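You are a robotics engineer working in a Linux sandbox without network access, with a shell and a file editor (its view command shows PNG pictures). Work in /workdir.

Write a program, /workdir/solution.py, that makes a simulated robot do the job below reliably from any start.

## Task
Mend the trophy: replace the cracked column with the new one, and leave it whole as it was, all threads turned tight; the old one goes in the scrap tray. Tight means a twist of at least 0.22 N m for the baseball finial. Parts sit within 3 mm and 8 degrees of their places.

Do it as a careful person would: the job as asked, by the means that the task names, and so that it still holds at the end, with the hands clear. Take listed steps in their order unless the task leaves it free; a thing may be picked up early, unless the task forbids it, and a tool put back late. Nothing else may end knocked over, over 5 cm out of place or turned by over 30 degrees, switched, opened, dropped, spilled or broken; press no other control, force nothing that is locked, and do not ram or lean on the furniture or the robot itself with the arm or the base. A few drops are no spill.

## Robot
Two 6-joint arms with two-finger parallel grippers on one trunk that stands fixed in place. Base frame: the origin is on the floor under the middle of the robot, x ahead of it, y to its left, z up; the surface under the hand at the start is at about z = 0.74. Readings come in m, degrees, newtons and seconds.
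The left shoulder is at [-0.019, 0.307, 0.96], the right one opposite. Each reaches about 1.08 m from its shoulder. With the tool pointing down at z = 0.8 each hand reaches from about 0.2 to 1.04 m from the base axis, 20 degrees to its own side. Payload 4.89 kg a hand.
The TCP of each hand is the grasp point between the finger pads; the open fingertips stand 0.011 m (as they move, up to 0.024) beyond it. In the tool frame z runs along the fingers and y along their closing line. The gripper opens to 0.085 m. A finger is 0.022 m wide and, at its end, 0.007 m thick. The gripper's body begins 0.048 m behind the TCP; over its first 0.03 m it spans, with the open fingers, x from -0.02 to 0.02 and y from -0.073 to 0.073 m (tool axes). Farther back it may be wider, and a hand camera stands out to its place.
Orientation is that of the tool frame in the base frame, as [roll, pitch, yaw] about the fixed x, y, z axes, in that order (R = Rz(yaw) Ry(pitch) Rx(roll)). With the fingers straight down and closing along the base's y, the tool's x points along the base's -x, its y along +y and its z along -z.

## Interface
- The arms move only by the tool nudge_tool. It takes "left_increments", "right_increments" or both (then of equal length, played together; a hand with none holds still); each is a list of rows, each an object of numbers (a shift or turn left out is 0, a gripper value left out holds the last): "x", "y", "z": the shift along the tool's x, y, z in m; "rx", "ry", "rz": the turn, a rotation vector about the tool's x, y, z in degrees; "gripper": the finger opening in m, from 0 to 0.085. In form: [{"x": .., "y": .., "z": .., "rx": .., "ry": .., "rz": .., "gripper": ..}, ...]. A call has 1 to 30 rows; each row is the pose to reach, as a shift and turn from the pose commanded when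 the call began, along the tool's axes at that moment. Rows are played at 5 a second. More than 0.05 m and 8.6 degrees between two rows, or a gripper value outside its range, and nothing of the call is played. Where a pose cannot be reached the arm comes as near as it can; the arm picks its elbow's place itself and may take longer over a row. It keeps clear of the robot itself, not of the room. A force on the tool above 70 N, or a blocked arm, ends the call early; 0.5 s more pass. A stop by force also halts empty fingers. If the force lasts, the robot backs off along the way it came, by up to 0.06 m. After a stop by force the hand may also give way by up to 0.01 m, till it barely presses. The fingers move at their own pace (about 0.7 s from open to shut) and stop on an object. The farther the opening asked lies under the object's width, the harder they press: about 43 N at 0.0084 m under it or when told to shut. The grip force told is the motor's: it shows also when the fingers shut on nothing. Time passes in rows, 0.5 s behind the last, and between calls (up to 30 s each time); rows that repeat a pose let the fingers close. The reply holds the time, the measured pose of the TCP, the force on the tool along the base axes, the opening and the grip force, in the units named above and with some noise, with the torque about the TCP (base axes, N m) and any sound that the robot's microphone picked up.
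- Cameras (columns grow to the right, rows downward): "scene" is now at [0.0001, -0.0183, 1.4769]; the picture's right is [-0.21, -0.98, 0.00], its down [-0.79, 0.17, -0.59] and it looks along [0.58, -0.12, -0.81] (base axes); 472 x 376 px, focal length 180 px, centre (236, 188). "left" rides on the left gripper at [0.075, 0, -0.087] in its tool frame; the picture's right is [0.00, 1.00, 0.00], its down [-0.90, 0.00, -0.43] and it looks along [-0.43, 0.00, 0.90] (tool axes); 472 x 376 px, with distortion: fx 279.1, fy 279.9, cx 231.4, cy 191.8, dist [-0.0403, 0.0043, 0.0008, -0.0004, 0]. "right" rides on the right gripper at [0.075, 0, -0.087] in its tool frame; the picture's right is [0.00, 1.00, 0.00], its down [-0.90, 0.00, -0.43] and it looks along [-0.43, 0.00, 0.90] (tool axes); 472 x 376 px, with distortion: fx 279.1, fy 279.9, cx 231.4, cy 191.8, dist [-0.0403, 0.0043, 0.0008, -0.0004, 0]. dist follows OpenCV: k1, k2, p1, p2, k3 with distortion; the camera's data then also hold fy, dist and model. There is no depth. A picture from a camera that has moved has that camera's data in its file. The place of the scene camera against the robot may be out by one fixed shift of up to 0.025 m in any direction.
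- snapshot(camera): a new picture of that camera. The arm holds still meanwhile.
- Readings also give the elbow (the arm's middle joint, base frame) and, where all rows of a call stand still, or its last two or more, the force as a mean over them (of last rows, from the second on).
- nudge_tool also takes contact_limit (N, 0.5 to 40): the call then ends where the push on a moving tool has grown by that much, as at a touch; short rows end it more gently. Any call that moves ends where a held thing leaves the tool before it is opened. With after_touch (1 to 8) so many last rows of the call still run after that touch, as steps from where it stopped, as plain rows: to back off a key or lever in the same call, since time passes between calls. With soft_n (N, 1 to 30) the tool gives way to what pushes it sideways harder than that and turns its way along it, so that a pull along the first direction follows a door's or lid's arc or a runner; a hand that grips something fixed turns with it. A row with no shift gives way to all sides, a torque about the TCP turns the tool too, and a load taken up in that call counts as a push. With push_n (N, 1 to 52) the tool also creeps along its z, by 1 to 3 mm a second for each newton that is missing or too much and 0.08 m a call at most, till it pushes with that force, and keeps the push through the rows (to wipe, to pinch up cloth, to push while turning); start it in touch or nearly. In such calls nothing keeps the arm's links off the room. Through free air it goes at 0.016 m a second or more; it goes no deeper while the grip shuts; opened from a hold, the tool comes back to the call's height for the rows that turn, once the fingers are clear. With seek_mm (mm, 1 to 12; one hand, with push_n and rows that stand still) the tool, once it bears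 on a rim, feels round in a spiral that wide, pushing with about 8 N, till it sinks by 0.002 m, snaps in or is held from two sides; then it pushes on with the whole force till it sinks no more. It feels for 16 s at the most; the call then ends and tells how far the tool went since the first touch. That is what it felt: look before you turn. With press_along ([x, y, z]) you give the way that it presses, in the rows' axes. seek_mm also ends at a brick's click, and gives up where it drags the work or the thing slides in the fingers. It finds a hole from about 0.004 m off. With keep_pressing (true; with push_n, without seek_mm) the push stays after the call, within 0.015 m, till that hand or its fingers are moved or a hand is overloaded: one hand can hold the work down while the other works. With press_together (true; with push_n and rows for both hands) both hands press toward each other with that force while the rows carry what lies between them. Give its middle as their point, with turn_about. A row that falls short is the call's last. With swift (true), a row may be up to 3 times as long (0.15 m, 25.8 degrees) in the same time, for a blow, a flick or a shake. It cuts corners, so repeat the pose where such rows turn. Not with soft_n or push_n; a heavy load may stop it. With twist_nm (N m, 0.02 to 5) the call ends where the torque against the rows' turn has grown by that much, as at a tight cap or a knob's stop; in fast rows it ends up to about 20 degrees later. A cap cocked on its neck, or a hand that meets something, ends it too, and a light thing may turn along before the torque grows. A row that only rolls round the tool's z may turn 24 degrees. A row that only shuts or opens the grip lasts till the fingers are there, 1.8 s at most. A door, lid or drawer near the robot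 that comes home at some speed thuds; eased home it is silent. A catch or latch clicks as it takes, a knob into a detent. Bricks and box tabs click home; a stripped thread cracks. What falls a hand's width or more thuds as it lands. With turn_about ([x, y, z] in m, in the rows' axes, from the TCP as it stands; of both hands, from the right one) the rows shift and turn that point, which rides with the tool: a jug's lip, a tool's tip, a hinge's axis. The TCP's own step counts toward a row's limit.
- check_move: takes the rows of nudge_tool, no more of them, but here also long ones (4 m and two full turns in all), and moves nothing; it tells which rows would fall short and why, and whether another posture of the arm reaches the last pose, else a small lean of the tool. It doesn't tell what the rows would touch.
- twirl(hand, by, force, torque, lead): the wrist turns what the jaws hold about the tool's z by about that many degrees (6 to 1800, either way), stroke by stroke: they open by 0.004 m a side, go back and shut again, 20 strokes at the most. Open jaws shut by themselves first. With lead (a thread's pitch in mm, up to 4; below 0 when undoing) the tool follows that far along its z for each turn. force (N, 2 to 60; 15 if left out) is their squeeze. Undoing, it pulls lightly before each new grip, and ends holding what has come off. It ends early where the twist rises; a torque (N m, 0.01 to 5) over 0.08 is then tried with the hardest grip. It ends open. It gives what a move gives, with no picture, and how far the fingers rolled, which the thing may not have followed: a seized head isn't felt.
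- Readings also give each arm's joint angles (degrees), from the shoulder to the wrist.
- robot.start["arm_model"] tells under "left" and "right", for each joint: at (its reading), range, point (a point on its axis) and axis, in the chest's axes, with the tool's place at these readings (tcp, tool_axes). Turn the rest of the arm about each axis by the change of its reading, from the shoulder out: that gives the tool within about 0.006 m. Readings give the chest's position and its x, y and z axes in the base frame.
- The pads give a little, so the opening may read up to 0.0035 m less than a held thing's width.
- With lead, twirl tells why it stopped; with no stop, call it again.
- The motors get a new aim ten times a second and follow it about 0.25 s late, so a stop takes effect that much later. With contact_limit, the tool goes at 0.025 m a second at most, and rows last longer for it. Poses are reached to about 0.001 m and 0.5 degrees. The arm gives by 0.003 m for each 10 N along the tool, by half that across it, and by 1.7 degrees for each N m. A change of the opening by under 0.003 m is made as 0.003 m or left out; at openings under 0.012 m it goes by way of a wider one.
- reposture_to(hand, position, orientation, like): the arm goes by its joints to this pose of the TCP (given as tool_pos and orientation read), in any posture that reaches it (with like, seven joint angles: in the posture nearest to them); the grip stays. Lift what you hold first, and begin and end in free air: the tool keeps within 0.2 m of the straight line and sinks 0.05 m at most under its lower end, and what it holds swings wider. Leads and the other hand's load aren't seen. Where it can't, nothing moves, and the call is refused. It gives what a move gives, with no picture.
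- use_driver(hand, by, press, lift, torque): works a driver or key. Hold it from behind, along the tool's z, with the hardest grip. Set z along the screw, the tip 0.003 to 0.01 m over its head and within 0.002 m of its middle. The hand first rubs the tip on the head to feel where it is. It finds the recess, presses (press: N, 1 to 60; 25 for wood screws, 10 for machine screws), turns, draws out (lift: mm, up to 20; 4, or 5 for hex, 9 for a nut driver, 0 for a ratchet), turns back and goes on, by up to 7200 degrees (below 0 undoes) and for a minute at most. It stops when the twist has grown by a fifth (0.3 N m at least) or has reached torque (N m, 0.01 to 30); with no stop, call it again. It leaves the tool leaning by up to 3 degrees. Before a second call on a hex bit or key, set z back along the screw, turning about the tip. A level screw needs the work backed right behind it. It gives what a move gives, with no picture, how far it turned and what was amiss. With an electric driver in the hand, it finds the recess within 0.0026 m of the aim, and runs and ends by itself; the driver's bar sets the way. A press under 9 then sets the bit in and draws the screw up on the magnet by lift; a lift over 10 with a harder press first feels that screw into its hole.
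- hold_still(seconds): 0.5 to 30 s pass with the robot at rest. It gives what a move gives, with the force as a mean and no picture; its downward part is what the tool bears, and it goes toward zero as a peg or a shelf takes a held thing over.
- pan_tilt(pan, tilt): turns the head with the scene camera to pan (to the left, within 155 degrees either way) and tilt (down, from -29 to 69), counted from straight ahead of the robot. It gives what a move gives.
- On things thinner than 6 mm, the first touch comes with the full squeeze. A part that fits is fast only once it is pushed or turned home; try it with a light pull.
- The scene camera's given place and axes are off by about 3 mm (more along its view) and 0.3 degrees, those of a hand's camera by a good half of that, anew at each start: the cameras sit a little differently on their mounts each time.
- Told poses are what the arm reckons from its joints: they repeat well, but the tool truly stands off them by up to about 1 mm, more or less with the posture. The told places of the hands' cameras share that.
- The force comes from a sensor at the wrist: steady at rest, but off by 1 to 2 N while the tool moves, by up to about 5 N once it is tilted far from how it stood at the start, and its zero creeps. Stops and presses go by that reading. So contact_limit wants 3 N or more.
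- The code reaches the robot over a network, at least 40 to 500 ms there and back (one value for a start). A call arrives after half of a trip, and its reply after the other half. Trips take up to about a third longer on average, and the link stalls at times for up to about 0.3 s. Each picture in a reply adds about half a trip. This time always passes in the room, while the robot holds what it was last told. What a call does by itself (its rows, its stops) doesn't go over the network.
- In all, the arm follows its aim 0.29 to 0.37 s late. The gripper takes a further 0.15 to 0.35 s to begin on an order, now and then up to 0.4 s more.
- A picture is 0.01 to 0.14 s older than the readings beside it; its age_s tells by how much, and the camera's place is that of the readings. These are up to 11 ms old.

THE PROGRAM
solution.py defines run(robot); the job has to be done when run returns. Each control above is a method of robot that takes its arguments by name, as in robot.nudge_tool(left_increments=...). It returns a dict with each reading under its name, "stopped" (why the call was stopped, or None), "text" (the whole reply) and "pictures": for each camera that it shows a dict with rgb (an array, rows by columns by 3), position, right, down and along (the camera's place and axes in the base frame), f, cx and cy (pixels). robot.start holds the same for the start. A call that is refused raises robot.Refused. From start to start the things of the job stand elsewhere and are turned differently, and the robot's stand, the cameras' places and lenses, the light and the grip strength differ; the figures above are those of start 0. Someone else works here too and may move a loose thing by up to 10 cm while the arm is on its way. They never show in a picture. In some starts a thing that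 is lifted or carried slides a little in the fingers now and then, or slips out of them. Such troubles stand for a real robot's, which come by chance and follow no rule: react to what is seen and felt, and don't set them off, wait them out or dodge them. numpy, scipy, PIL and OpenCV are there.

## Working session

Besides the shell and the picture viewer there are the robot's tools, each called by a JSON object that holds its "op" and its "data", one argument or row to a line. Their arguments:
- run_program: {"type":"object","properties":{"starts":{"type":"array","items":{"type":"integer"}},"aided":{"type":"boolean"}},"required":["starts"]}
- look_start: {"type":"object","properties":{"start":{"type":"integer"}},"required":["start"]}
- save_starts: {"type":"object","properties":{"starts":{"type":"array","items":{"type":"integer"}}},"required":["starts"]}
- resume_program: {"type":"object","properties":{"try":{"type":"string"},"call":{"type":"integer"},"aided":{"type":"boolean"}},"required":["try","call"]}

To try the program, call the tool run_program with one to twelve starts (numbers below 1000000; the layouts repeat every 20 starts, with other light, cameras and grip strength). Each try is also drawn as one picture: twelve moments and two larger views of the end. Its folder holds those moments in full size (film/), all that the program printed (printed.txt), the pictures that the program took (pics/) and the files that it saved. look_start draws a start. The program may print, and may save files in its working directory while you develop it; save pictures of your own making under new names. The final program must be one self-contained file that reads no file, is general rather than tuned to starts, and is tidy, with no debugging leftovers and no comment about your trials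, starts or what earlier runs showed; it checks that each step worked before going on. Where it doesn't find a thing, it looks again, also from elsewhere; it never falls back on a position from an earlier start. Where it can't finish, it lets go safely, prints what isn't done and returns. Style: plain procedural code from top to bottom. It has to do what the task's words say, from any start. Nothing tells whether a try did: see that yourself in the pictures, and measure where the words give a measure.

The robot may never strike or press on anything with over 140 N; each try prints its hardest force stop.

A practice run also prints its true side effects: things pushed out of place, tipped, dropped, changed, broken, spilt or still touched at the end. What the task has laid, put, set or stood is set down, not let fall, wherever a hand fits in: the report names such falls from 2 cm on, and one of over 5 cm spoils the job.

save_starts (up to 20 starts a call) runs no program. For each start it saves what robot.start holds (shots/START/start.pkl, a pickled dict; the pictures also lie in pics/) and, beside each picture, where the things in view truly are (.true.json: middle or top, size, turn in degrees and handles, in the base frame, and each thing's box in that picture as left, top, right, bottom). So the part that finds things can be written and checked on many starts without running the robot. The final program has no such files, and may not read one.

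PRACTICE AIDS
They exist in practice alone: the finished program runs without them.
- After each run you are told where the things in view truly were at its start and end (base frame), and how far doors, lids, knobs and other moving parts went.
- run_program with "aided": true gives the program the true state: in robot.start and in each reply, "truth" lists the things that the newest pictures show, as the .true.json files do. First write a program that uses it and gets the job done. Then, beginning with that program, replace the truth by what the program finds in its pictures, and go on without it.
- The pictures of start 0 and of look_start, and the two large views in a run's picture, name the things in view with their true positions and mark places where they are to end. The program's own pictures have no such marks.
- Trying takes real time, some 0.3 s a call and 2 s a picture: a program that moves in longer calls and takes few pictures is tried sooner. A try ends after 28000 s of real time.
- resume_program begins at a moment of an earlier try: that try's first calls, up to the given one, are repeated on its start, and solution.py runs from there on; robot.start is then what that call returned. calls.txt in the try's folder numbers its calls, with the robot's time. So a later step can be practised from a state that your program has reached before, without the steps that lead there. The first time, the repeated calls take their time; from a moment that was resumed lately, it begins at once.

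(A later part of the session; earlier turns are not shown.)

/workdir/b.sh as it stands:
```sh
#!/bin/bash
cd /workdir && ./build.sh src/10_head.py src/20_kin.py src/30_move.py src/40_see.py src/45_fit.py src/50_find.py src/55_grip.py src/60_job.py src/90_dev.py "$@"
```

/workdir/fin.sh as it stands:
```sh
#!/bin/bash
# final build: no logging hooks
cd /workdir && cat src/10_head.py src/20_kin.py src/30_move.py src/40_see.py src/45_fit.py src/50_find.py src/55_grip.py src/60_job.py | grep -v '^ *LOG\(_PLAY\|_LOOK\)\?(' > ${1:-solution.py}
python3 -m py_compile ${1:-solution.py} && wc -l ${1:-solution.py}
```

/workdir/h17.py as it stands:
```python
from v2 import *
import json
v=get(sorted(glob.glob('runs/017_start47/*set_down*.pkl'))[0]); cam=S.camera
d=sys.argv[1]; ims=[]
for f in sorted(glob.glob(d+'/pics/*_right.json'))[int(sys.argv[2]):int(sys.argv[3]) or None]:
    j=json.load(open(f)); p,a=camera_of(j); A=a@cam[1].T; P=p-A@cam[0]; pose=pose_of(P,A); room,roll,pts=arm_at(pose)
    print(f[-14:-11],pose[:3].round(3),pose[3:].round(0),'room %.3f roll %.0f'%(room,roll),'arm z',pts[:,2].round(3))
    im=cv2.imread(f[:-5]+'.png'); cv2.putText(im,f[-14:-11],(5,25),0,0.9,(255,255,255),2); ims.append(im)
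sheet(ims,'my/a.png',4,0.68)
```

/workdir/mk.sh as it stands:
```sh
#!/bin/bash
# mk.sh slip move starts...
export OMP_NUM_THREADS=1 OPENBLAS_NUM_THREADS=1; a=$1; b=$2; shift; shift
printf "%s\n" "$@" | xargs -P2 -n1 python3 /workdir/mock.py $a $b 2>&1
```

```bash
cd /workdir; sed -n 96,168p runs/024_start207/log.txt | grep -v "^      |" | cut -c1-250
```

```text
      = riser [0.347, -0.324, 0.886] y-39.0 t0; urn [0.347, -0.324, 0.923] y-39.0 t0
  play 115.0 let_go_finial.open_to 1 {'gripper': 0.048}  | [0.3488, -0.3244, 0.9828] [157.1, -0.4, 0.1] F [0.5, 0.02, 0.3] T [-0.03, 0.05, 0.03] w 0.0483 j7 -164.8 err [0.8, -1.0, -4.0] 
      = finial [0.347, -0.324, 0.972] y0.0 t0
  play 118.8 grip_finial.roll_by 15 {'rz': 329.8}  | [0.348, -0.3234, 0.9818] [-172.7, -0.2, 0.3] F [0.1, 0.7, 0.5] T [-0.07, 0.05, 0.02] w 0.0483 j7 165.3 err [-0.8, 1.0, -1.0] 
  play 119.9 trim.shift_by 1 {'x': -0.0004, 'y': -0.0007, 'z': -0.0007}  | [0.348, -0.3234, 0.9827] [-172.6, -0.1, 0.2] F [0.2, 0.2, 0.3] T [-0.03, 0.03, 0.01] w 0.0483 j7 165.1 err [-0.0, -0.0, -0.4] 
  play 121.5 grip_finial.close_to 2 {'gripper': 0.0234}  | [0.3481, -0.3238, 0.9829] [-172.6, -0.1, 0.2] F [0.14, -1.06, 0.69] T [0.0, 0.0, 0.03] w 0.0344 j7 165.0 err [0.1, -0.4, -0.2] 
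  play 122.8 clear_away.unscrew 2 {} {'push_n': 15} | [0.3482, -0.3237, 0.9829] [-172.6, -0.2, 0.2] F [-0.65, -5.11, 12.29] T [0.04, 0.08, 0.05] w 0.0344 j7 165.0 err [0.2, -0.3, -0.2] 
  play 127.0 unscrew.roll_by 15 {'rz': -330.0} {'push_n': 15} | [0.3483, -0.3243, 0.9841] [157.1, -0.2, 0.1] F [-1.9, -5.0, 16.4] T [0.01, 0.09, -0.02] w 0.0344 j7 -164.7 err [0.3, -0.9, 1.0] 
      = finial [0.347, -0.324, 0.974] y-31.0 t0
  play 128.0 unscrew.let_go_finial 1 {'z': -0.0049}  | [0.3482, -0.324, 0.9842] [157.2, -0.3, 0.1] F [0.6, -4.0, 3.0] T [-0.08, -0.07, -0.01] w 0.0344 j7 -164.7 err [0.2, -0.6, -3.8] 
  play 130.3 let_go_finial.open_to 1 {'gripper': 0.048}  | [0.3481, -0.3245, 0.9841] [157.3, -0.2, 0.0] F [0.0, 0.12, 0.21] T [0.01, 0.01, 0.01] w 0.0488 j7 -165.0 err [0.1, -1.1, -3.9] 
      = finial [0.347, -0.324, 0.973] y-31.0 t0
  play 134.2 grip_finial.roll_by 15 {'rz': 330.0}  | [0.3476, -0.323, 0.983] [-172.4, 0.1, -0.1] F [0.2, -0.1, 0.5] T [0.05, 0.02, 0.0] w 0.0488 j7 164.8 err [-0.5, 1.5, -1.1] 
  play 135.2 trim.shift_by 1 {'x': 0.0002, 'y': -0.0005, 'z': -0.0006}  | [0.3481, -0.3224, 0.9841] [-172.3, 0.1, -0.1] F [0.1, -0.2, 0.6] T [0.03, 0.0, 0.02] w 0.0488 j7 164.9 err [0.1, 1.0, -0.2] 
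  play 137.3 grip_finial.close_to 2 {'gripper': 0.0234}  | [0.3482, -0.3233, 0.9843] [-172.9, 0.1, 0.0] F [0.32, -1.89, 0.67] T [-0.02, -0.01, -0.01] w 0.0344 j7 165.3 err [0.2, 0.1, 0.0] 
      = finial [0.347, -0.323, 0.974] y-31.0 t0
  play 138.5 clear_away.unscrew 2 {} {'push_n': 15} | [0.3484, -0.3236, 0.9842] [-172.8, 0.1, -0.1] F [-0.77, -4.75, 11.95] T [0.05, 0.15, 0.01] w 0.0344 j7 165.1 err [0.4, -0.2, -0.1] 
      = finial [0.348, -0.324, 0.973] y-31.0 t0
  play 142.7 unscrew.roll_by 15 {'rz': -330.0} {'push_n': 15} | [0.3483, -0.3239, 0.9854] [157.2, -0.1, 0.0] F [-2.0, -4.5, 15.9] T [0.09, 0.14, -0.04] w 0.0344 j7 -164.9 err [0.3, -0.5, 1.1] 
      = base [0.348, -0.324, 0.849] y-51.0 t0; finial [0.348, -0.324, 0.975] y-61.0 t0
  play 143.8 unscrew.let_go_finial 1 {'z': -0.0048}  | [0.3482, -0.3238, 0.9854] [157.3, -0.2, 0.0] F [0.8, -4.1, 3.0] T [0.05, 0.0, -0.02] w 0.0344 j7 -164.9 err [0.2, -0.4, -3.6] 
      = column ring [0.347, -0.324, 0.853] y-39.0 t0; finial [0.348, -0.323, 0.975] y-61.0 t0
  play 146.3 let_go_finial.open_to 1 {'gripper': 0.048}  | [0.348, -0.3242, 0.9853] [157.4, -0.1, -0.1] F [0.15, -0.05, 0.15] T [0.0, 0.05, 0.03] w 0.0477 j7 -165.2 err [-0.0, -0.8, -3.7] 
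      = base [0.347, -0.324, 0.849] y-51.0 t0; finial [0.347, -0.324, 0.975] y-61.0 t0
  play 150.1 grip_finial.roll_by 15 {'rz': 330.2}  | [0.3479, -0.3228, 0.9843] [-172.7, 0.2, 0.1] F [0.3, 0.2, 0.0] T [-0.02, 0.03, 0.0] w 0.0477 j7 165.3 err [-0.1, 1.4, -1.0] 
  play 151.2 trim.shift_by 1 {'y': -0.0002, 'z': -0.0005}  | [0.3482, -0.322, 0.9851] [-172.6, 0.2, 0.1] F [0.3, 0.0, 0.1] T [0.01, 0.03, 0.01] w 0.0477 j7 165.4 err [0.2, 1.4, -0.3] 
  play 152.8 grip_finial.close_to 2 {'gripper': 0.0234}  | [0.3483, -0.323, 0.9854] [-173.1, 0.2, 0.2] F [0.15, -2.46, 0.76] T [-0.02, -0.05, 0.01] w 0.0344 j7 165.7 err [0.3, 0.4, -0.0] 
      = finial [0.347, -0.323, 0.975] y-61.0 t0
  play 154.1 clear_away.unscrew 2 {} {'push_n': 15} | [0.3483, -0.3234, 0.9852] [-173.1, 0.1, 0.4] F [-1.27, -4.78, 11.86] T [-0.11, -0.02, 0.0] w 0.0344 j7 165.9 err [0.3, -0.0, -0.2] 
      = finial [0.347, -0.324, 0.975] y-61.0 t0
  play 158.3 unscrew.roll_by 15 {'rz': -330.0} {'push_n': 15} | [0.35, -0.3233, 0.9862] [157.1, -0.6, 0.5] F [5.1, -5.1, 14.9] T [-0.19, 0.17, -0.01] w 0.0344 j7 -164.1 err [2.0, 0.1, 0.8] 
      = base [0.349, -0.323, 0.849] y-49.0 t0; column ring [0.349, -0.324, 0.853] y-38.0 t0; disc [0.349, -0.324, 0.866] y-37.0 t0; riser [0.349, -0.324, 0.886] y-37.0 t0; urn [0.349, -0.324, 0.923] y-37.0 t0; finial [0.349, -0.323, 0.976] y-90.0 t0;
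  play 159.3 unscrew.let_go_finial 1 {'z': -0.0045}  | [0.3496, -0.3231, 0.9866] [157.3, -0.6, 0.5] F [4.7, -2.6, 4.9] T [-0.29, 0.05, 0.05] w 0.0344 j7 -164.3 err [1.6, 0.3, -3.3] 
      = base [0.349, -0.323, 0.85] y-49.0 t0; urn [0.349, -0.323, 0.923] y-37.0 t0; cracked column [0.349, -0.323, 0.812] y-45.0 t0
  play 162.1 let_go_finial.open_to 1 {'gripper': 0.048}  | [0.3503, -0.3232, 0.9861] [157.3, -0.5, 0.5] F [0.6, 0.02, 0.17] T [0.04, 0.03, 0.03] w 0.0483 j7 -164.3 err [2.3, 0.2, -3.8] 
      = base [0.35, -0.323, 0.849] y-49.0 t0; column ring [0.349, -0.323, 0.853] y-37.0 t0; urn [0.349, -0.324, 0.923] y-37.0 t0; finial [0.35, -0.323, 0.976] y-90.0 t0
  play 165.9 grip_finial.roll_by 15 {'rz': 329.3}  | [0.3482, -0.3224, 0.9848] [-172.0, 0.3, 0.1] F [0.2, 0.4, 0.3] T [-0.03, 0.02, 0.01] w 0.0483 j7 164.8 err [-2.1, 0.8, -1.3] 
  play 167.0 trim.shift_by 1 {'x': -0.0015, 'y': 0.0003, 'z': -0.001}  | [0.3469, -0.3228, 0.9858] [-171.9, 0.3, 0.1] F [0.2, 0.3, 0.2] T [-0.03, 0.02, 0.03] w 0.0483 j7 164.6 err [-1.1, 0.6, -0.8] 
  play 168.8 grip_finial.close_to 2 {'gripper': 0.0234}  | [0.347, -0.3234, 0.9858] [-171.9, 0.3, 0.1] F [0.27, -1.3, 0.42] T [0.01, -0.04, 0.02] w 0.0344 j7 164.5 err [-1.0, -0.0, -0.8] 
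  play 170.1 clear_away.unscrew 2 {} {'push_n': 15} | [0.347, -0.3234, 0.9857] [-171.9, 0.1, 0.2] F [-0.25, -2.01, 13.58] T [0.03, 0.06, 0.06] w 0.0344 j7 164.4 err [-1.0, -0.0, -0.9] 
  play 174.2 unscrew.roll_by 15 {'rz': -330.0} {'push_n': 15} | [0.3472, -0.322, 0.9869] [157.9, -0.4, -0.2] F [-1.1, 4.1, 16.1] T [-0.1, -0.01, -0.02] w 0.0344 j7 -165.3 err [-0.8, 1.4, 0.3] 
      = disc [0.349, -0.323, 0.866] y-37.0 t0; riser [0.349, -0.323, 0.886] y-37.0 t0; urn [0.349, -0.323, 0.923] y-36.0 t0; finial [0.35, -0.323, 0.977] y-121.0 t0
  play 175.3 unscrew.let_go_finial 1 {'z': -0.0048}  | [0.3472, -0.322, 0.9869] [158.0, -0.2, -0.2] F [0.8, 2.4, 5.3] T [-0.04, -0.05, 0.0] w 0.0344 j7 -165.5 err [-0.8, 1.3, -4.5] 
      = finial [0.35, -0.323, 0.977] y-120.0 t0
  play 177.2 let_go_finial.open_to 1 {'gripper': 0.048}  | [0.3472, -0.322, 0.9869] [158.0, -0.2, -0.2] F [0.81, -0.07, 0.59] T [0.03, 0.12, 0.02] w 0.0477 j7 -165.4 err [-0.8, 1.3, -4.5] 
      = finial [0.35, -0.323, 0.977] y-121.0 t0
  play 181.0 grip_finial.roll_by 15 {'rz': 330.4}  | [0.3466, -0.3228, 0.9853] [-172.5, -0.0, -0.1] F [0.2, 0.1, 0.0] T [0.02, 0.03, 0.02] w 0.0477 j7 164.8 err [-0.6, -0.8, -1.6] 
  play 182.1 trim.shift_by 1 {'x': 0.0009, 'y': 0.0012, 'z': -0.0014}  | [0.3475, -0.3235, 0.9864] [-172.3, -0.0, -0.1] F [0.3, 0.1, 0.1] T [0.0, 0.03, 0.0] w 0.0477 j7 164.7 err [-0.5, -0.1, -1.3] 
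  play 183.9 grip_finial.close_to 2 {'gripper': 0.0234}  | [0.3474, -0.3233, 0.9865] [-172.3, -0.0, 0.0] F [0.08, 0.55, 0.34] T [-0.03, -0.02, 0.02] w 0.0344 j7 164.7 err [-0.6, 0.1, -1.2] 
  play 187.8 unscrew.roll_by 15 {'z': -0.0011, 'rz': -330.0}  | [0.3461, -0.3231, 0.9884] [157.8, 0.1, 0.1] F [-4.1, 1.2, 4.1] T [0.02, 0.07, -0.04] w 0.0344 j7 -165.3 err [-1.9, 0.3, -0.4] 
      = base [0.346, -0.324, 0.85] y-44.0 t1; column ring [0.346, -0.325, 0.854] y-32.0 t1; disc [0.346, -0.325, 0.867] y-32.0 t1; riser [0.347, -0.325, 0.887] y-32.0 t1; urn [0.347, -0.325, 0.924] y-31.0 t1; finial [0.348, -0.324, 0.979] y-150.0 t1;
  play 189.3 clear_away.unscrew 3 {'z': -0.0015}  | [0.3459, -0.3234, 0.9883] [158.0, 0.1, 0.1] F [-2.24, 0.88, -1.83] T [-0.02, 0.03, 0.02] w 0.0344 j7 -165.6 err [-2.1, -0.0, -2.0] 
      = base [0.346, -0.325, 0.85] y-44.0 t1; riser [0.347, -0.325, 0.887] y-31.0 t1; cracked column [0.345, -0.325, 0.813] y-40.0 t1
  play 190.3 clear_away.unscrew 1 {'z': 0.0015}  | [0.3463, -0.323, 0.9884] [158.0, 0.1, 0.2] F [-4.5, 1.4, 3.7] T [-0.07, 0.03, 0.01] w 0.0344 j7 -165.4 err [-1.7, 0.4, -0.4] 
      = base [0.346, -0.324, 0.85] y-44.0 t1; cracked column [0.346, -0.325, 0.813] y-40.0 t1
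  play 193.0 unscrew.open_to 1 {'gripper': 0.048}  | [0.3453, -0.3232, 0.988] [158.1, -0.1, 0.2] F [-0.89, 0.34, 0.03] T [-0.02, 0.0, 0.02] w 0.0477 j7 -165.5 err [-2.7, 0.2, -0.8] 
      = base [0.345, -0.325, 0.849] y-43.0 t0; column ring [0.345, -0.325, 0.853] y-32.0 t0; disc [0.345, -0.325, 0.866] y-31.0 t0; riser [0.345, -0.325, 0.886] y-31.0 t0; urn [0.345, -0.325, 0.923] y-31.0 t0; finial [0.345, -0.325, 0.978] y-150.0 t0
  play 196.8 grip_finial.roll_by 15 {'rz': 330.5}  | [0.3476, -0.3237, 0.9877] [-173.1, -0.0, -0.0] F [-0.1, 0.3, 0.3] T [-0.03, -0.03, 0.01] w 0.0477 j7 165.4 err [-0.4, -0.3, -1.1] 
  play 197.9 trim.shift_by 1 {'x': 0.0002, 'y': -0.0001, 'z': -0.0005}  | [0.3476, -0.3237, 0.9877] [-173.0, -0.0, 0.0] F [-0.1, -0.2, 0.3] T [0.06, -0.03, 0.01] w 0.0477 j7 165.3 err [-0.4, -0.3, -1.1] 
  play 199.7 grip_finial.close_to 2 {'gripper': 0.0234}  | [0.3475, -0.3244, 0.9881] [-173.0, -0.0, 0.0] F [0.09, -1.74, 0.75] T [0.02, -0.03, 0.01] w 0.0339 j7 165.2 err [-0.5, -1.0, -0.7] 
  play 203.7 unscrew.roll_by 15 {'z': -0.0011, 'rz': -330.0}  | [0.348, -0.324, 0.9895] [157.0, -0.2, 0.2] F [-0.7, -2.0, -0.6] T [-0.09, 0.06, 0.01] w 0.0339 j7 -164.5 err [-0.0, -0.6, -0.5] 
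      = base [0.345, -0.324, 0.85] y-43.0 t0; urn [0.346, -0.324, 0.923] y-31.0 t0; finial [0.346, -0.323, 0.979] y-180.0 t2
  play 205.1 clear_away.unscrew 3 {'z': -0.0015}  | [0.3477, -0.3243, 0.9905] [157.0, -0.1, 0.3] F [-1.11, -1.67, -0.58] T [-0.1, 0.05, 0.01] w 0.0339 j7 -164.5 err [-0.3, -0.9, -1.0] 
      = base [0.345, -0.325, 0.85] y-43.0 t0; urn [0.345, -0.325, 0.923] y-31.0 t0; finial [0.345, -0.323, 0.981] y-180.0 t2
  play 206.5 clear_away.unscrew 3 {'z': -0.0015}  | [0.3482, -0.3234, 0.9924] [157.0, -0.2, 0.2] F [-0.15, -0.13, -0.21] T [0.02, -0.05, 0.01] w 0.0339 j7 -164.4 err [0.2, -0.0, -0.6] 
      = base [0.345, -0.325, 0.849] y-43.0 t0; disc [0.345, -0.326, 0.866] y-31.0 t0; riser [0.345, -0.326, 0.886] y-31.0 t0; finial [0.346, -0.322, 0.982] y-180.0 t1
  play 208.0 clear_away.unscrew 3 {'z': -0.0015}  | [0.3483, -0.3235, 0.9932] [157.0, -0.2, 0.2] F [0.03, 0.13, -0.54] T [0.0, -0.01, 0.0] w 0.0339 j7 -164.4 err [0.3, -0.1, -1.3] 
      = finial [0.346, -0.323, 0.983] y-180.0 t1
  play 210.2 feel.shift_by 7 {'z': -0.025} {'contact_limit': 6} | [0.348, -0.3233, 1.0188] [157.0, -0.2, 0.2] F [0.3, 0.2, -0.4] T [-0.04, 0.02, 0.01] w 0.0339 j7 -164.4 err [-0.0, 0.1, -0.7] 
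      = finial [0.346, -0.323, 1.009] y-180.0 t1
LOOK 009_clear_away.unscrew_right_finial real 1254 cpu 14
see_trophy [-3.1, -1.6] -44.3 0.8093000054359436 1.5241
route 31 0.0007
```

```bash
cd /workdir; ./b.sh; ./mk.sh 0.004 0.002 3 7 11 18 | cut -c1-420; ./fin.sh; python3 lint.py solution.py; awk 'length>120' solution.py | wc -l; cp solution.py old/sol_025.py
```

```text
1790 solution.py
3 OK sim 770 calls 326 pics 95 cpu 51 room -0.005 gap 0.003 233 | 389:MOVED column ring [-0.042 -0.048  0.   ]; 423:SLIP column ring; 423:landed column ring [ 0.495 -0.42   0.746] 0; 464:SLIP column ring; 464:landed column ring [ 0.382 -0.093  0.746] 0 | column ring is not where it was. column ring slipped out of the fingers. column ring slipped out of the fingers. done 
7 OK sim 904 calls 367 pics 109 cpu 61 room -0.025 gap -0.007 330 | 262:SLIP marble disc; 262:let fall on rod marble disc 0.02; 328:SLIP column ring; 328:landed column ring [ 0.47  -0.695  0.746] 0; 368:SLIP cracked column; 368:let fall on rod cracked column 0.0264; 378:MOVED finial [-0.042 -0.013  0.   ]; 529:SLIP marble disc; 529:let fall on rod marble disc 0.045; 559:SLIP marble disc; 559:let fall on rod marble di
11 OK sim 761 calls 323 pics 88 cpu 47 room 0.005 gap 0.003 256 | 221:SLIP cup riser; 221:let fall on rod cup riser 0.0235; 280:MOVED urn [-0.032  0.056  0.   ]; 339:SLIP cracked column; 339:let fall on rod cracked column 0.0198 | cup riser slipped out of the fingers. cracked column slipped out of the fingers. urn is not where it was. done 
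18 OK sim 857 calls 363 pics 116 cpu 74 room -0.013 gap 0.005 379 | 20:MOVED new column [ 0.03 -0.05  0.  ]; 21:MOVED new column [-0.013  0.055  0.   ]; 195:SLIP urn; 195:landed urn [ 0.627 -0.3    0.764] 65; 238:SLIP cup riser; 238:landed cup riser [ 0.499 -0.39   0.753] 0; 336:SLIP cracked column; 336:let fall on rod cracked column 0.0462; 378:SLIP cracked column; 378:landed cracked column [0.449 0.131 0.779] 0; 47
1734 solution.py
unused top ['run']
lathe shadows {'seat'}
S attrs never read set()
0
```

{"op": "run_program", "data": {
  "starts": [312,313,314,315,316,317,318,319,320,321,327,331]
}}

```text
start 312: the program ran to its end; ended at 821 s after 409 calls; force stops 0; side effects: none; picture: runs/025_start312/film.png
truly, at the start (base frame, m): trophy base middle [0.431, -0.166, 0.849], turned -86.0 degrees; new column middle [0.543, -0.146, 0.775], turned -153.0 degrees; column ring middle [0.431, -0.166, 0.853], turned -86.0 degrees; marble disc middle [0.431, -0.166, 0.866], turned -86.0 degrees; cup riser middle [0.431, -0.166, 0.886], turned -86.0 degrees; trophy urn middle [0.431, -0.166, 0.923], turned -86.0 degrees; baseball finial middle [0.431, -0.166, 0.971], turned -86.0 degrees; cracked column middle [0.431, -0.166, 0.812], turned -86.0 degrees; scrap top [0.467, 0.046, 0.744], turned -166.0 degrees; scrap tray middle [0.467, 0.046, 0.755], turned -166.0 degrees
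truly, at the end (base frame, m): trophy base middle [0.431, -0.165, 0.849], turned -86.0 degrees; new column middle [0.431, -0.165, 0.812], turned 147.0 degrees; column ring middle [0.431, -0.165, 0.853], turned -95.0 degrees; marble disc middle [0.431, -0.165, 0.866], turned -23.0 degrees; cup riser middle [0.431, -0.165, 0.886], turned -99.0 degrees; trophy urn middle [0.431, -0.165, 0.923], turned -86.0 degrees; baseball finial middle [0.431, -0.165, 0.971], turned -111.0 degrees; cracked column middle [0.469, 0.046, 0.779], turned -90.0 degrees; scrap top [0.467, 0.046, 0.744], turned -166.0 degrees; trophy leaflet middle [0.74, -0.132, 0.873], turned -73.0 degrees; scrap tray middle [0.467, 0.046, 0.755], turned -166.0 degrees
Mishap: the marble disc is not where it was.
Mishap: the finial slipped out of the fingers.
The trophy is mended, and the cracked column is in the scrap tray.

start 313: the program ran to its end; ended at 715 s after 361 calls; force stops 0; side effects: none; picture: runs/025_start313/film.png
truly, at the start (base frame, m): trophy base middle [0.399, -0.188, 0.849], turned -132.0 degrees; new column middle [0.383, -0.331, 0.775], turned -154.0 degrees; column ring middle [0.399, -0.188, 0.853], turned -132.0 degrees; marble disc middle [0.399, -0.188, 0.866], turned -132.0 degrees; cup riser middle [0.399, -0.188, 0.886], turned -132.0 degrees; trophy urn middle [0.399, -0.188, 0.923], turned -132.0 degrees; baseball finial middle [0.399, -0.188, 0.971], turned -132.0 degrees; cracked column middle [0.399, -0.188, 0.812], turned -132.0 degrees; scrap top [0.41, 0.19, 0.744], turned -90.0 degrees; trophy leaflet middle [0.661, -0.268, 0.873], turned -76.0 degrees
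truly, at the end (base frame, m): trophy base middle [0.401, -0.188, 0.849], turned -134.0 degrees; new column middle [0.401, -0.189, 0.812], turned -145.0 degrees; marble disc middle [0.401, -0.189, 0.866], turned -127.0 degrees; cup riser middle [0.401, -0.189, 0.886], turned -142.0 degrees; trophy urn middle [0.401, -0.188, 0.923], turned -133.0 degrees; baseball finial middle [0.401, -0.188, 0.971], turned 29.0 degrees; cracked column middle [0.412, 0.191, 0.779], turned -61.0 degrees; scrap top [0.41, 0.19, 0.744], turned -90.0 degrees; trophy leaflet middle [0.661, -0.268, 0.873], turned -76.0 degrees
Mishap: the column ring slipped out of the fingers.
The trophy is mended, and the cracked column is in the scrap tray.

start 314: the program ran to its end; ended at 702 s after 353 calls; force stops 0; side effects: none; picture: runs/025_start314/film.png
truly, at the start (base frame, m): trophy base middle [0.52, -0.251, 0.849], turned -134.0 degrees; new column middle [0.472, -0.516, 0.775], turned -25.0 degrees; column ring middle [0.52, -0.251, 0.853], turned -134.0 degrees; marble disc middle [0.52, -0.251, 0.866], turned -134.0 degrees; cup riser middle [0.52, -0.251, 0.886], turned -134.0 degrees; trophy urn middle [0.52, -0.251, 0.923], turned -134.0 degrees; baseball finial middle [0.52, -0.251, 0.971], turned -134.0 degrees; cracked column middle [0.52, -0.251, 0.812], turned -134.0 degrees; scrap top [0.46, 0.14, 0.744], turned -90.0 degrees
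truly, at the end (base frame, m): trophy base middle [0.52, -0.25, 0.849], turned -134.0 degrees; new column middle [0.52, -0.251, 0.812], turned -56.0 degrees; column ring middle [0.52, -0.25, 0.853], turned -118.0 degrees; marble disc middle [0.52, -0.25, 0.866], turned -119.0 degrees; cup riser middle [0.52, -0.25, 0.886], turned -141.0 degrees; trophy urn middle [0.52, -0.25, 0.923], turned -135.0 degrees; baseball finial middle [0.52, -0.25, 0.971], turned 20.0 degrees; cracked column middle [0.461, 0.14, 0.779], turned -85.0 degrees; scrap top [0.46, 0.14, 0.744], turned -90.0 degrees; trophy leaflet middle [0.767, -0.218, 0.873], turned -105.0 degrees
The trophy is mended, and the cracked column is in the scrap tray.

start 315: the program ran to its end; ended at 729 s after 378 calls; force stops 0; side effects: none; picture: runs/025_start315/film.png
truly, at the start (base frame, m): trophy base middle [0.605, -0.171, 0.849], turned -110.0 degrees; new column middle [0.473, -0.172, 0.775], turned -80.0 degrees; column ring middle [0.605, -0.171, 0.853], turned -110.0 degrees; marble disc middle [0.605, -0.171, 0.866], turned -110.0 degrees; cup riser middle [0.605, -0.171, 0.886], turned -110.0 degrees; trophy urn middle [0.605, -0.171, 0.923], turned -110.0 degrees; baseball finial middle [0.605, -0.171, 0.971], turned -110.0 degrees; cracked column middle [0.605, -0.171, 0.812], turned -110.0 degrees; scrap top [0.46, 0.14, 0.744], turned -90.0 degrees; scrap tray middle [0.46, 0.14, 0.755], turned -90.0 degrees
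truly, at the end (base frame, m): trophy base middle [0.605, -0.17, 0.849], turned -110.0 degrees; new column middle [0.605, -0.17, 0.812], turned -81.0 degrees; column ring middle [0.605, -0.169, 0.853], turned -116.0 degrees; marble disc middle [0.605, -0.17, 0.866], turned -109.0 degrees; cup riser middle [0.605, -0.169, 0.886], turned -109.0 degrees; trophy urn middle [0.605, -0.169, 0.923], turned -111.0 degrees; baseball finial middle [0.605, -0.17, 0.971], turned 88.0 degrees; cracked column middle [0.463, 0.139, 0.779], turned -10.0 degrees; scrap top [0.46, 0.14, 0.744], turned -90.0 degrees; trophy leaflet middle [0.841, -0.3, 0.873], turned -87.0 degrees
Mishap: the finial lies too crooked in the fingers.
The trophy is mended, and the cracked column is in the scrap tray.

start 316: the program ran to its end; ended at 748 s after 393 calls; force stops 0; side effects: none; picture: runs/025_start316/film.png
truly, at the start (base frame, m): trophy base middle [0.528, -0.223, 0.849], turned -115.0 degrees; new column middle [0.389, -0.073, 0.775], turned 6.0 degrees; column ring middle [0.528, -0.223, 0.853], turned -115.0 degrees; marble disc middle [0.528, -0.223, 0.866], turned -115.0 degrees; cup riser middle [0.528, -0.223, 0.886], turned -115.0 degrees; trophy urn middle [0.528, -0.223, 0.923], turned -115.0 degrees; baseball finial middle [0.528, -0.223, 0.971], turned -115.0 degrees; cracked column middle [0.528, -0.223, 0.812], turned -115.0 degrees; scrap top [0.41, 0.19, 0.744], turned -90.0 degrees; scrap tray middle [0.41, 0.19, 0.755], turned -90.0 degrees
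truly, at the end (base frame, m): trophy base middle [0.526, -0.221, 0.849], turned -116.0 degrees; new column middle [0.526, -0.221, 0.812], turned -7.0 degrees; column ring middle [0.526, -0.221, 0.853], turned -44.0 degrees; marble disc middle [0.526, -0.221, 0.866], turned -63.0 degrees; cup riser middle [0.526, -0.221, 0.886], turned -122.0 degrees; trophy urn middle [0.526, -0.221, 0.923], turned -116.0 degrees; baseball finial middle [0.526, -0.221, 0.971], turned 61.0 degrees; cracked column middle [0.411, 0.192, 0.779], turned -59.0 degrees; scrap top [0.41, 0.19, 0.744], turned -90.0 degrees; trophy leaflet middle [0.761, -0.15, 0.873], turned -101.0 degrees
Mishap: the marble disc slipped out of the fingers.
Mishap: the marble disc slipped out of the fingers.
Mishap: the marble disc slipped out of the fingers.
The trophy is mended, and the cracked column is in the scrap tray.

start 317: the program ran to its end; ended at 759 s after 353 calls; force stops 0; side effects: none; picture: runs/025_start317/film.png
truly, at the start (base frame, m): trophy base middle [0.552, -0.212, 0.849], turned -127.0 degrees; new column middle [0.41, -0.066, 0.775], turned -139.0 degrees; column ring middle [0.552, -0.212, 0.853], turned -127.0 degrees; marble disc middle [0.552, -0.212, 0.866], turned -127.0 degrees; cup riser middle [0.552, -0.212, 0.886], turned -127.0 degrees; trophy urn middle [0.552, -0.212, 0.923], turned -127.0 degrees; baseball finial middle [0.552, -0.212, 0.971], turned -127.0 degrees; cracked column middle [0.552, -0.212, 0.812], turned -127.0 degrees; scrap top [0.41, 0.19, 0.744], turned -90.0 degrees; scrap tray middle [0.41, 0.19, 0.755], turned -90.0 degrees; trophy leaflet middle [0.778, -0.041, 0.873], turned -94.0 degrees
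truly, at the end (base frame, m): trophy base middle [0.552, -0.211, 0.849], turned -128.0 degrees; new column middle [0.551, -0.211, 0.812], turned -159.0 degrees; column ring middle [0.552, -0.211, 0.853], turned -130.0 degrees; marble disc middle [0.552, -0.211, 0.866], turned -132.0 degrees; cup riser middle [0.551, -0.211, 0.886], turned -101.0 degrees; trophy urn middle [0.552, -0.211, 0.923], turned -128.0 degrees; baseball finial middle [0.552, -0.211, 0.971], turned 58.0 degrees; cracked column middle [0.415, 0.194, 0.779], turned -68.0 degrees; scrap top [0.41, 0.19, 0.744], turned -90.0 degrees; trophy leaflet middle [0.778, -0.041, 0.873], turned -94.0 degrees
The trophy is mended, and the cracked column is in the scrap tray.

start 318: the program ran to its end; ended at 718 s after 377 calls; force stops 0; side effects: none; picture: runs/025_start318/film.png
truly, at the start (base frame, m): trophy base middle [0.56, -0.208, 0.849], turned -76.0 degrees; new column middle [0.518, -0.348, 0.775], turned -22.0 degrees; column ring middle [0.56, -0.208, 0.853], turned -76.0 degrees; marble disc middle [0.56, -0.208, 0.866], turned -76.0 degrees; cup riser middle [0.56, -0.208, 0.886], turned -76.0 degrees; trophy urn middle [0.56, -0.208, 0.923], turned -76.0 degrees; baseball finial middle [0.56, -0.208, 0.971], turned -76.0 degrees; cracked column middle [0.56, -0.208, 0.812], turned -76.0 degrees; scrap top [0.46, 0.14, 0.744], turned -90.0 degrees; scrap tray middle [0.46, 0.14, 0.755], turned -90.0 degrees
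truly, at the end (base frame, m): trophy base middle [0.561, -0.207, 0.849], turned -76.0 degrees; new column middle [0.561, -0.208, 0.812], turned -1.0 degrees; column ring middle [0.561, -0.208, 0.853], turned -65.0 degrees; marble disc middle [0.56, -0.207, 0.866], turned -23.0 degrees; cup riser middle [0.561, -0.208, 0.886], turned -13.0 degrees; trophy urn middle [0.56, -0.208, 0.923], turned -75.0 degrees; baseball finial middle [0.561, -0.207, 0.971], turned 168.0 degrees; cracked column middle [0.463, 0.142, 0.779], turned -10.0 degrees; scrap top [0.46, 0.14, 0.744], turned -90.0 degrees; trophy leaflet middle [0.811, -0.166, 0.873], turned -75.0 degrees
Mishap: the marble disc is not where it was.
The trophy is mended, and the cracked column is in the scrap tray.

start 319: the program ran to its end; ended at 734 s after 371 calls; force stops 0; side effects: none; picture: runs/025_start319/film.png
truly, at the start (base frame, m): trophy base middle [0.476, -0.239, 0.849], turned -86.0 degrees; new column middle [0.433, -0.485, 0.775], turned -95.0 degrees; column ring middle [0.476, -0.239, 0.853], turned -86.0 degrees; marble disc middle [0.476, -0.239, 0.866], turned -86.0 degrees; cup riser middle [0.476, -0.239, 0.886], turned -86.0 degrees; trophy urn middle [0.476, -0.239, 0.923], turned -86.0 degrees; baseball finial middle [0.476, -0.239, 0.971], turned -86.0 degrees; cracked column middle [0.476, -0.239, 0.812], turned -86.0 degrees; scrap top [0.51, 0.14, 0.744], turned -90.0 degrees
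truly, at the end (base frame, m): trophy base middle [0.476, -0.239, 0.849], turned -85.0 degrees; new column middle [0.476, -0.239, 0.812], turned -53.0 degrees; column ring middle [0.476, -0.24, 0.853], turned -1.0 degrees; marble disc middle [0.476, -0.24, 0.866], turned -89.0 degrees; cup riser middle [0.476, -0.239, 0.886], turned 174.0 degrees; trophy urn middle [0.476, -0.239, 0.923], turned -85.0 degrees; baseball finial middle [0.476, -0.239, 0.971], turned 77.0 degrees; cracked column middle [0.513, 0.14, 0.779], turned -138.0 degrees; scrap top [0.51, 0.14, 0.744], turned -90.0 degrees
Mishap: the cup riser is not where it was.
The trophy is mended, and the cracked column is in the scrap tray.

start 320: the program ran to its end; ended at 718 s after 353 calls; force stops 0; side effects: none; picture: runs/025_start320/film.png
truly, at the start (base frame, m): trophy base middle [0.502, -0.18, 0.849], turned -67.0 degrees; new column middle [0.511, -0.433, 0.775], turned 19.0 degrees; column ring middle [0.502, -0.18, 0.853], turned -67.0 degrees; marble disc middle [0.502, -0.18, 0.866], turned -67.0 degrees; cup riser middle [0.502, -0.18, 0.886], turned -67.0 degrees; trophy urn middle [0.502, -0.18, 0.923], turned -67.0 degrees; baseball finial middle [0.502, -0.18, 0.971], turned -67.0 degrees; cracked column middle [0.502, -0.18, 0.812], turned -67.0 degrees; scrap top [0.46, 0.19, 0.744], turned -90.0 degrees; trophy leaflet middle [0.766, -0.281, 0.873], turned -86.0 degrees
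truly, at the end (base frame, m): trophy base middle [0.503, -0.18, 0.849], turned -67.0 degrees; new column middle [0.503, -0.18, 0.812], turned -2.0 degrees; column ring middle [0.503, -0.18, 0.853], turned 0.0 degrees; marble disc middle [0.503, -0.18, 0.866], turned -70.0 degrees; cup riser middle [0.503, -0.18, 0.886], turned -1.0 degrees; trophy urn middle [0.503, -0.18, 0.923], turned -66.0 degrees; baseball finial middle [0.503, -0.18, 0.971], turned 86.0 degrees; cracked column middle [0.462, 0.188, 0.779], turned 31.0 degrees; scrap top [0.46, 0.19, 0.744], turned -90.0 degrees; trophy leaflet middle [0.766, -0.281, 0.873], turned -86.0 degrees
The trophy is mended, and the cracked column is in the scrap tray.

start 321: the program ran to its end; ended at 695 s after 366 calls; force stops 0; side effects: none; picture: runs/025_start321/film.png
truly, at the start (base frame, m): trophy base middle [0.313, -0.1, 0.849], turned -121.0 degrees; new column middle [0.529, -0.001, 0.775], turned -43.0 degrees; column ring middle [0.313, -0.1, 0.853], turned -121.0 degrees; marble disc middle [0.313, -0.1, 0.866], turned -121.0 degrees; cup riser middle [0.313, -0.1, 0.886], turned -121.0 degrees; trophy urn middle [0.313, -0.1, 0.923], turned -121.0 degrees; baseball finial middle [0.313, -0.1, 0.971], turned -121.0 degrees; cracked column middle [0.313, -0.1, 0.812], turned -121.0 degrees; scrap top [0.41, 0.24, 0.744], turned -90.0 degrees; scrap tray middle [0.41, 0.24, 0.755], turned -90.0 degrees
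truly, at the end (base frame, m): trophy base middle [0.312, -0.101, 0.849], turned -123.0 degrees; new column middle [0.313, -0.101, 0.812], turned -18.0 degrees; marble disc middle [0.313, -0.101, 0.866], turned -112.0 degrees; cup riser middle [0.313, -0.101, 0.886], turned -132.0 degrees; trophy urn middle [0.313, -0.101, 0.923], turned -124.0 degrees; baseball finial middle [0.312, -0.101, 0.971], turned 44.0 degrees; cracked column middle [0.412, 0.241, 0.779], turned 19.0 degrees; scrap top [0.41, 0.24, 0.744], turned -90.0 degrees
The trophy is mended, and the cracked column is in the scrap tray.

start 327: the program ran to its end; ended at 757 s after 383 calls; force stops 0; side effects: none; picture: runs/025_start327/film.png
truly, at the start (base frame, m): trophy base middle [0.35, -0.32, 0.849], turned -55.0 degrees; new column middle [0.475, -0.258, 0.775], turned 43.0 degrees; column ring middle [0.35, -0.32, 0.853], turned -55.0 degrees; marble disc middle [0.35, -0.32, 0.866], turned -55.0 degrees; cup riser middle [0.35, -0.32, 0.886], turned -55.0 degrees; trophy urn middle [0.35, -0.32, 0.923], turned -55.0 degrees; baseball finial middle [0.35, -0.32, 0.971], turned -55.0 degrees; cracked column middle [0.35, -0.32, 0.812], turned -55.0 degrees; scrap top [0.41, 0.09, 0.744], turned -90.0 degrees; scrap tray middle [0.41, 0.09, 0.755], turned -90.0 degrees
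truly, at the end (base frame, m): trophy base middle [0.351, -0.318, 0.849], turned -53.0 degrees; new column middle [0.351, -0.317, 0.812], turned 43.0 degrees; column ring middle [0.352, -0.318, 0.853], turned 133.0 degrees; marble disc middle [0.352, -0.317, 0.866], turned -147.0 degrees; cup riser middle [0.351, -0.318, 0.886], turned -47.0 degrees; trophy urn middle [0.352, -0.318, 0.923], turned 126.0 degrees; baseball finial middle [0.351, -0.318, 0.971], turned 170.0 degrees; cracked column middle [0.412, 0.091, 0.779], turned -68.0 degrees; scrap top [0.41, 0.09, 0.744], turned -90.0 degrees
The trophy is mended, and the cracked column is in the scrap tray.

start 331: the program ran to its end; ended at 529 s after 206 calls; force stops 0; side effects: bt ball on the floor; picture: runs/025_start331/film.png
truly, at the start (base frame, m): trophy base middle [0.383, -0.188, 0.849], turned -15.0 degrees; new column middle [0.473, -0.419, 0.775], turned 163.0 degrees; marble disc middle [0.383, -0.188, 0.866], turned -15.0 degrees; cup riser middle [0.383, -0.188, 0.886], turned -15.0 degrees; trophy urn middle [0.383, -0.188, 0.923], turned -15.0 degrees; baseball finial middle [0.383, -0.188, 0.971], turned -15.0 degrees; cracked column middle [0.383, -0.188, 0.812], turned -15.0 degrees; scrap top [0.41, 0.19, 0.744], turned -90.0 degrees
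truly, at the end (base frame, m): trophy base middle [0.384, -0.188, 0.849], turned -14.0 degrees; new column middle [0.382, -0.386, 0.775], turned 165.0 degrees; marble disc middle [0.384, -0.188, 0.866], turned -14.0 degrees; cup riser middle [0.384, -0.188, 0.886], turned -14.0 degrees; trophy urn middle [0.384, -0.188, 0.923], turned -14.0 degrees; baseball finial middle [0.157, -0.517, 0.016], turned -132.0 degrees; cracked column middle [0.384, -0.188, 0.812], turned -14.0 degrees; scrap top [0.41, 0.19, 0.744], turned -90.0 degrees; trophy leaflet middle [0.654, -0.145, 0.873], turned -101.0 degrees; scrap tray middle [0.41, 0.19, 0.755], turned -90.0 degrees
Mishap: the new column was not found.
Mishap: the finial slipped out of the fingers.
Mishap: the finial was not found.
Mishap: the finial was not found.
Mishap: the finial was not found.
Stopped: the finial was not found. Not done: scrapping the cracked column, mounting the new column, mounting the column ring, mounting the marble disc, mounting the cup riser, mounting the urn, mounting the finial, the last tightening and check.
```

```bash
cd /workdir; python3 h17.py runs/025_start331 0 32; cat runs/025_start331/calls.txt | sed -n 100,135p | tr '\n' ';'
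```

```text
000 [ 0.44  -0.348  1.2  ] [-0. -0.  0.] room 0.124 roll -9 arm z [1.442 1.442 1.442 1.423]
004 [ 0.255 -0.136  1.079] [-20.  20.   0.] room 0.066 roll 64 arm z [1.306 1.291 1.291 1.304]
007 [ 0.384 -0.191  1.03 ] [125.  -0.   0.] room 0.134 roll -110 arm z [1.272 1.272 1.272 1.297]
010 [ 0.385 -0.192  1.03 ] [-10.  -0.   0.] room 0.098 roll 25 arm z [1.272 1.272 1.272 1.297]
013 [ 0.384 -0.192  1.02 ] [-145.    0.   -0.] room 0.134 roll 160 arm z [1.262 1.262 1.262 1.29 ]
015 [ 0.361 -0.068  1.079] [-80.  20.   0.] room 0.092 roll 123 arm z [1.307 1.325 1.325 1.34 ]
019 [ 0.405 -0.31   1.078] [100.  20.   0.] room 0.096 roll -119 arm z [1.305 1.322 1.322 1.33 ]
021 [ 0.399 -0.281  1.101] [20.  0. -0.] room 0.100 roll -19 arm z [1.343 1.342 1.342 1.346]
024 [ 0.455 -0.404  0.864] [-40.  20.   0.] room 0.040 roll 27 arm z [1.092 1.062 1.062 1.142]
026 [ 0.466 -0.46   0.865] [60. 20. -0.] room 0.096 roll -98 arm z [1.092 1.097 1.097 1.169]
030 [0.399 0.    1.099] [40. -0.  0.] room 0.144 roll -3 arm z [1.341 1.342 1.342 1.352]
032 [ 0.505 -0.281  1.135] [ 0. 20.  0.] room 0.130 roll 1 arm z [1.362 1.328 1.328 1.338]
035 [ 5.260e-01 -1.000e-03  1.078e+00] [ 0. 20.  0.] room 0.170 roll 32 arm z [1.305 1.276 1.276 1.302]
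037 [ 0.399 -0.561  1.1  ] [-60.  -0.  -0.] room 0.102 roll 16 arm z [1.342 1.342 1.342 1.346]
040 [ 0.649 -0.561  1.1  ] [-40.   0.   0.] room 0.156 roll 14 arm z [1.342 1.342 1.342 1.349]
043 [0.398 0.279 1.101] [40.  0.  0.] room 0.011 roll 14 arm z [1.343 1.342 1.342 1.327]
045 [0.554 0.2   1.079] [40. 20.  0.] room 0.095 roll 2 arm z [1.307 1.273 1.273 1.286]
048 [ 0.37  -0.254  1.028] [80. 20. -0.] room 0.035 roll -89 arm z [1.256 1.255 1.255 1.274]
050 [ 0.404 -0.308  1.079] [100.  20.   0.] room 0.095 roll -118 arm z [1.306 1.323 1.323 1.331]
053 [ 0.268 -0.146  1.078] [-20.  20.  -0.] room 0.063 roll 62 arm z [1.305 1.289 1.289 1.302]
056 [ 0.411 -0.372  0.864] [-120.   20.   -0.] room 0.131 roll 119 arm z [1.092 1.109 1.109 1.178]
059 [ 0.362 -0.437  0.864] [80. 20.  0.] room 0.036 roll -126 arm z [1.092 1.112 1.112 1.176]
063 [ 0.381 -0.188  1.029] [-144.   -0.    0.] room 0.132 roll 160 arm z [1.271 1.271 1.271 1.296]
140 [ 0.383 -0.188  1.019] [-179.   -0.    0.] room 0.134 roll -165 arm z [1.261 1.26  1.26  1.288]
145 [ 0.372 -0.255  1.028] [80. 20.  0.] room 0.039 roll -90 arm z [1.256 1.256 1.256 1.275]
147 [ 0.46 -0.31  1.1 ] [-0. -0. -0.] room 0.145 roll -3 arm z [1.342 1.342 1.342 1.35 ]
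149 [ 0.459 -0.31   1.1  ] [-100.   -0.    0.] room 0.151 roll 96 arm z [1.342 1.342 1.342 1.35 ]
151 [ 0.304 -0.164  0.889] [-20.  20.   0.] room 0.038 roll 54 arm z [1.116 1.096 1.096 1.167]
154 [ 0.377 -0.112  0.992] [-120.   20.    0.] room 0.179 roll 153 arm z [1.22  1.25  1.25  1.283]
157 [ 0.468 -0.164  0.935] [-140.   20.   -0.] room 0.267 roll 161 arm z [1.162 1.195 1.195 1.239]
160 [ 0.454 -0.246  0.935] [120.  20.  -0.] room 0.189 roll -126 arm z [1.163 1.183 1.183 1.233]
163 [ 0.399 -0.281  1.1  ] [20.  0. -0.] room 0.102 roll -19 arm z [1.342 1.342 1.342 1.346]
100 244.3 s nudge_tool;101 246.2 s nudge_tool;102 250.4 s nudge_tool;103 251.8 s nudge_tool;104 253.8 s nudge_tool;105 257.9 s nudge_tool;106 259.7 s nudge_tool;107 261.4 s nudge_tool;108 263.2 s nudge_tool;109 265.8 s nudge_tool;110 266.2 s snapshot;111 270.4 s nudge_tool;112 272.4 s nudge_tool;113 275.4 s nudge_tool;114 276.0 s snapshot;115 279.9 s nudge_tool;116 280.3 s snapshot;117 284.5 s nudge_tool;118 285.0 s snapshot;119 289.8 s nudge_tool;120 290.3 s snapshot;121 295.1 s nudge_tool;122 295.6 s snapshot;123 308.2 s nudge_tool;124 308.8 s snapshot;125 316.2 s nudge_tool;126 319.3 s nudge_tool;127 319.8 s snapshot;128 333.8 s nudge_tool;129 334.3 s snapshot;130 336.7 s nudge_tool;131 337.2 s snapshot;132 340.1 s nudge_tool;133 340.6 s snapshot;134 343.4 s nudge_tool;135 343.9 s snapshot;
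```

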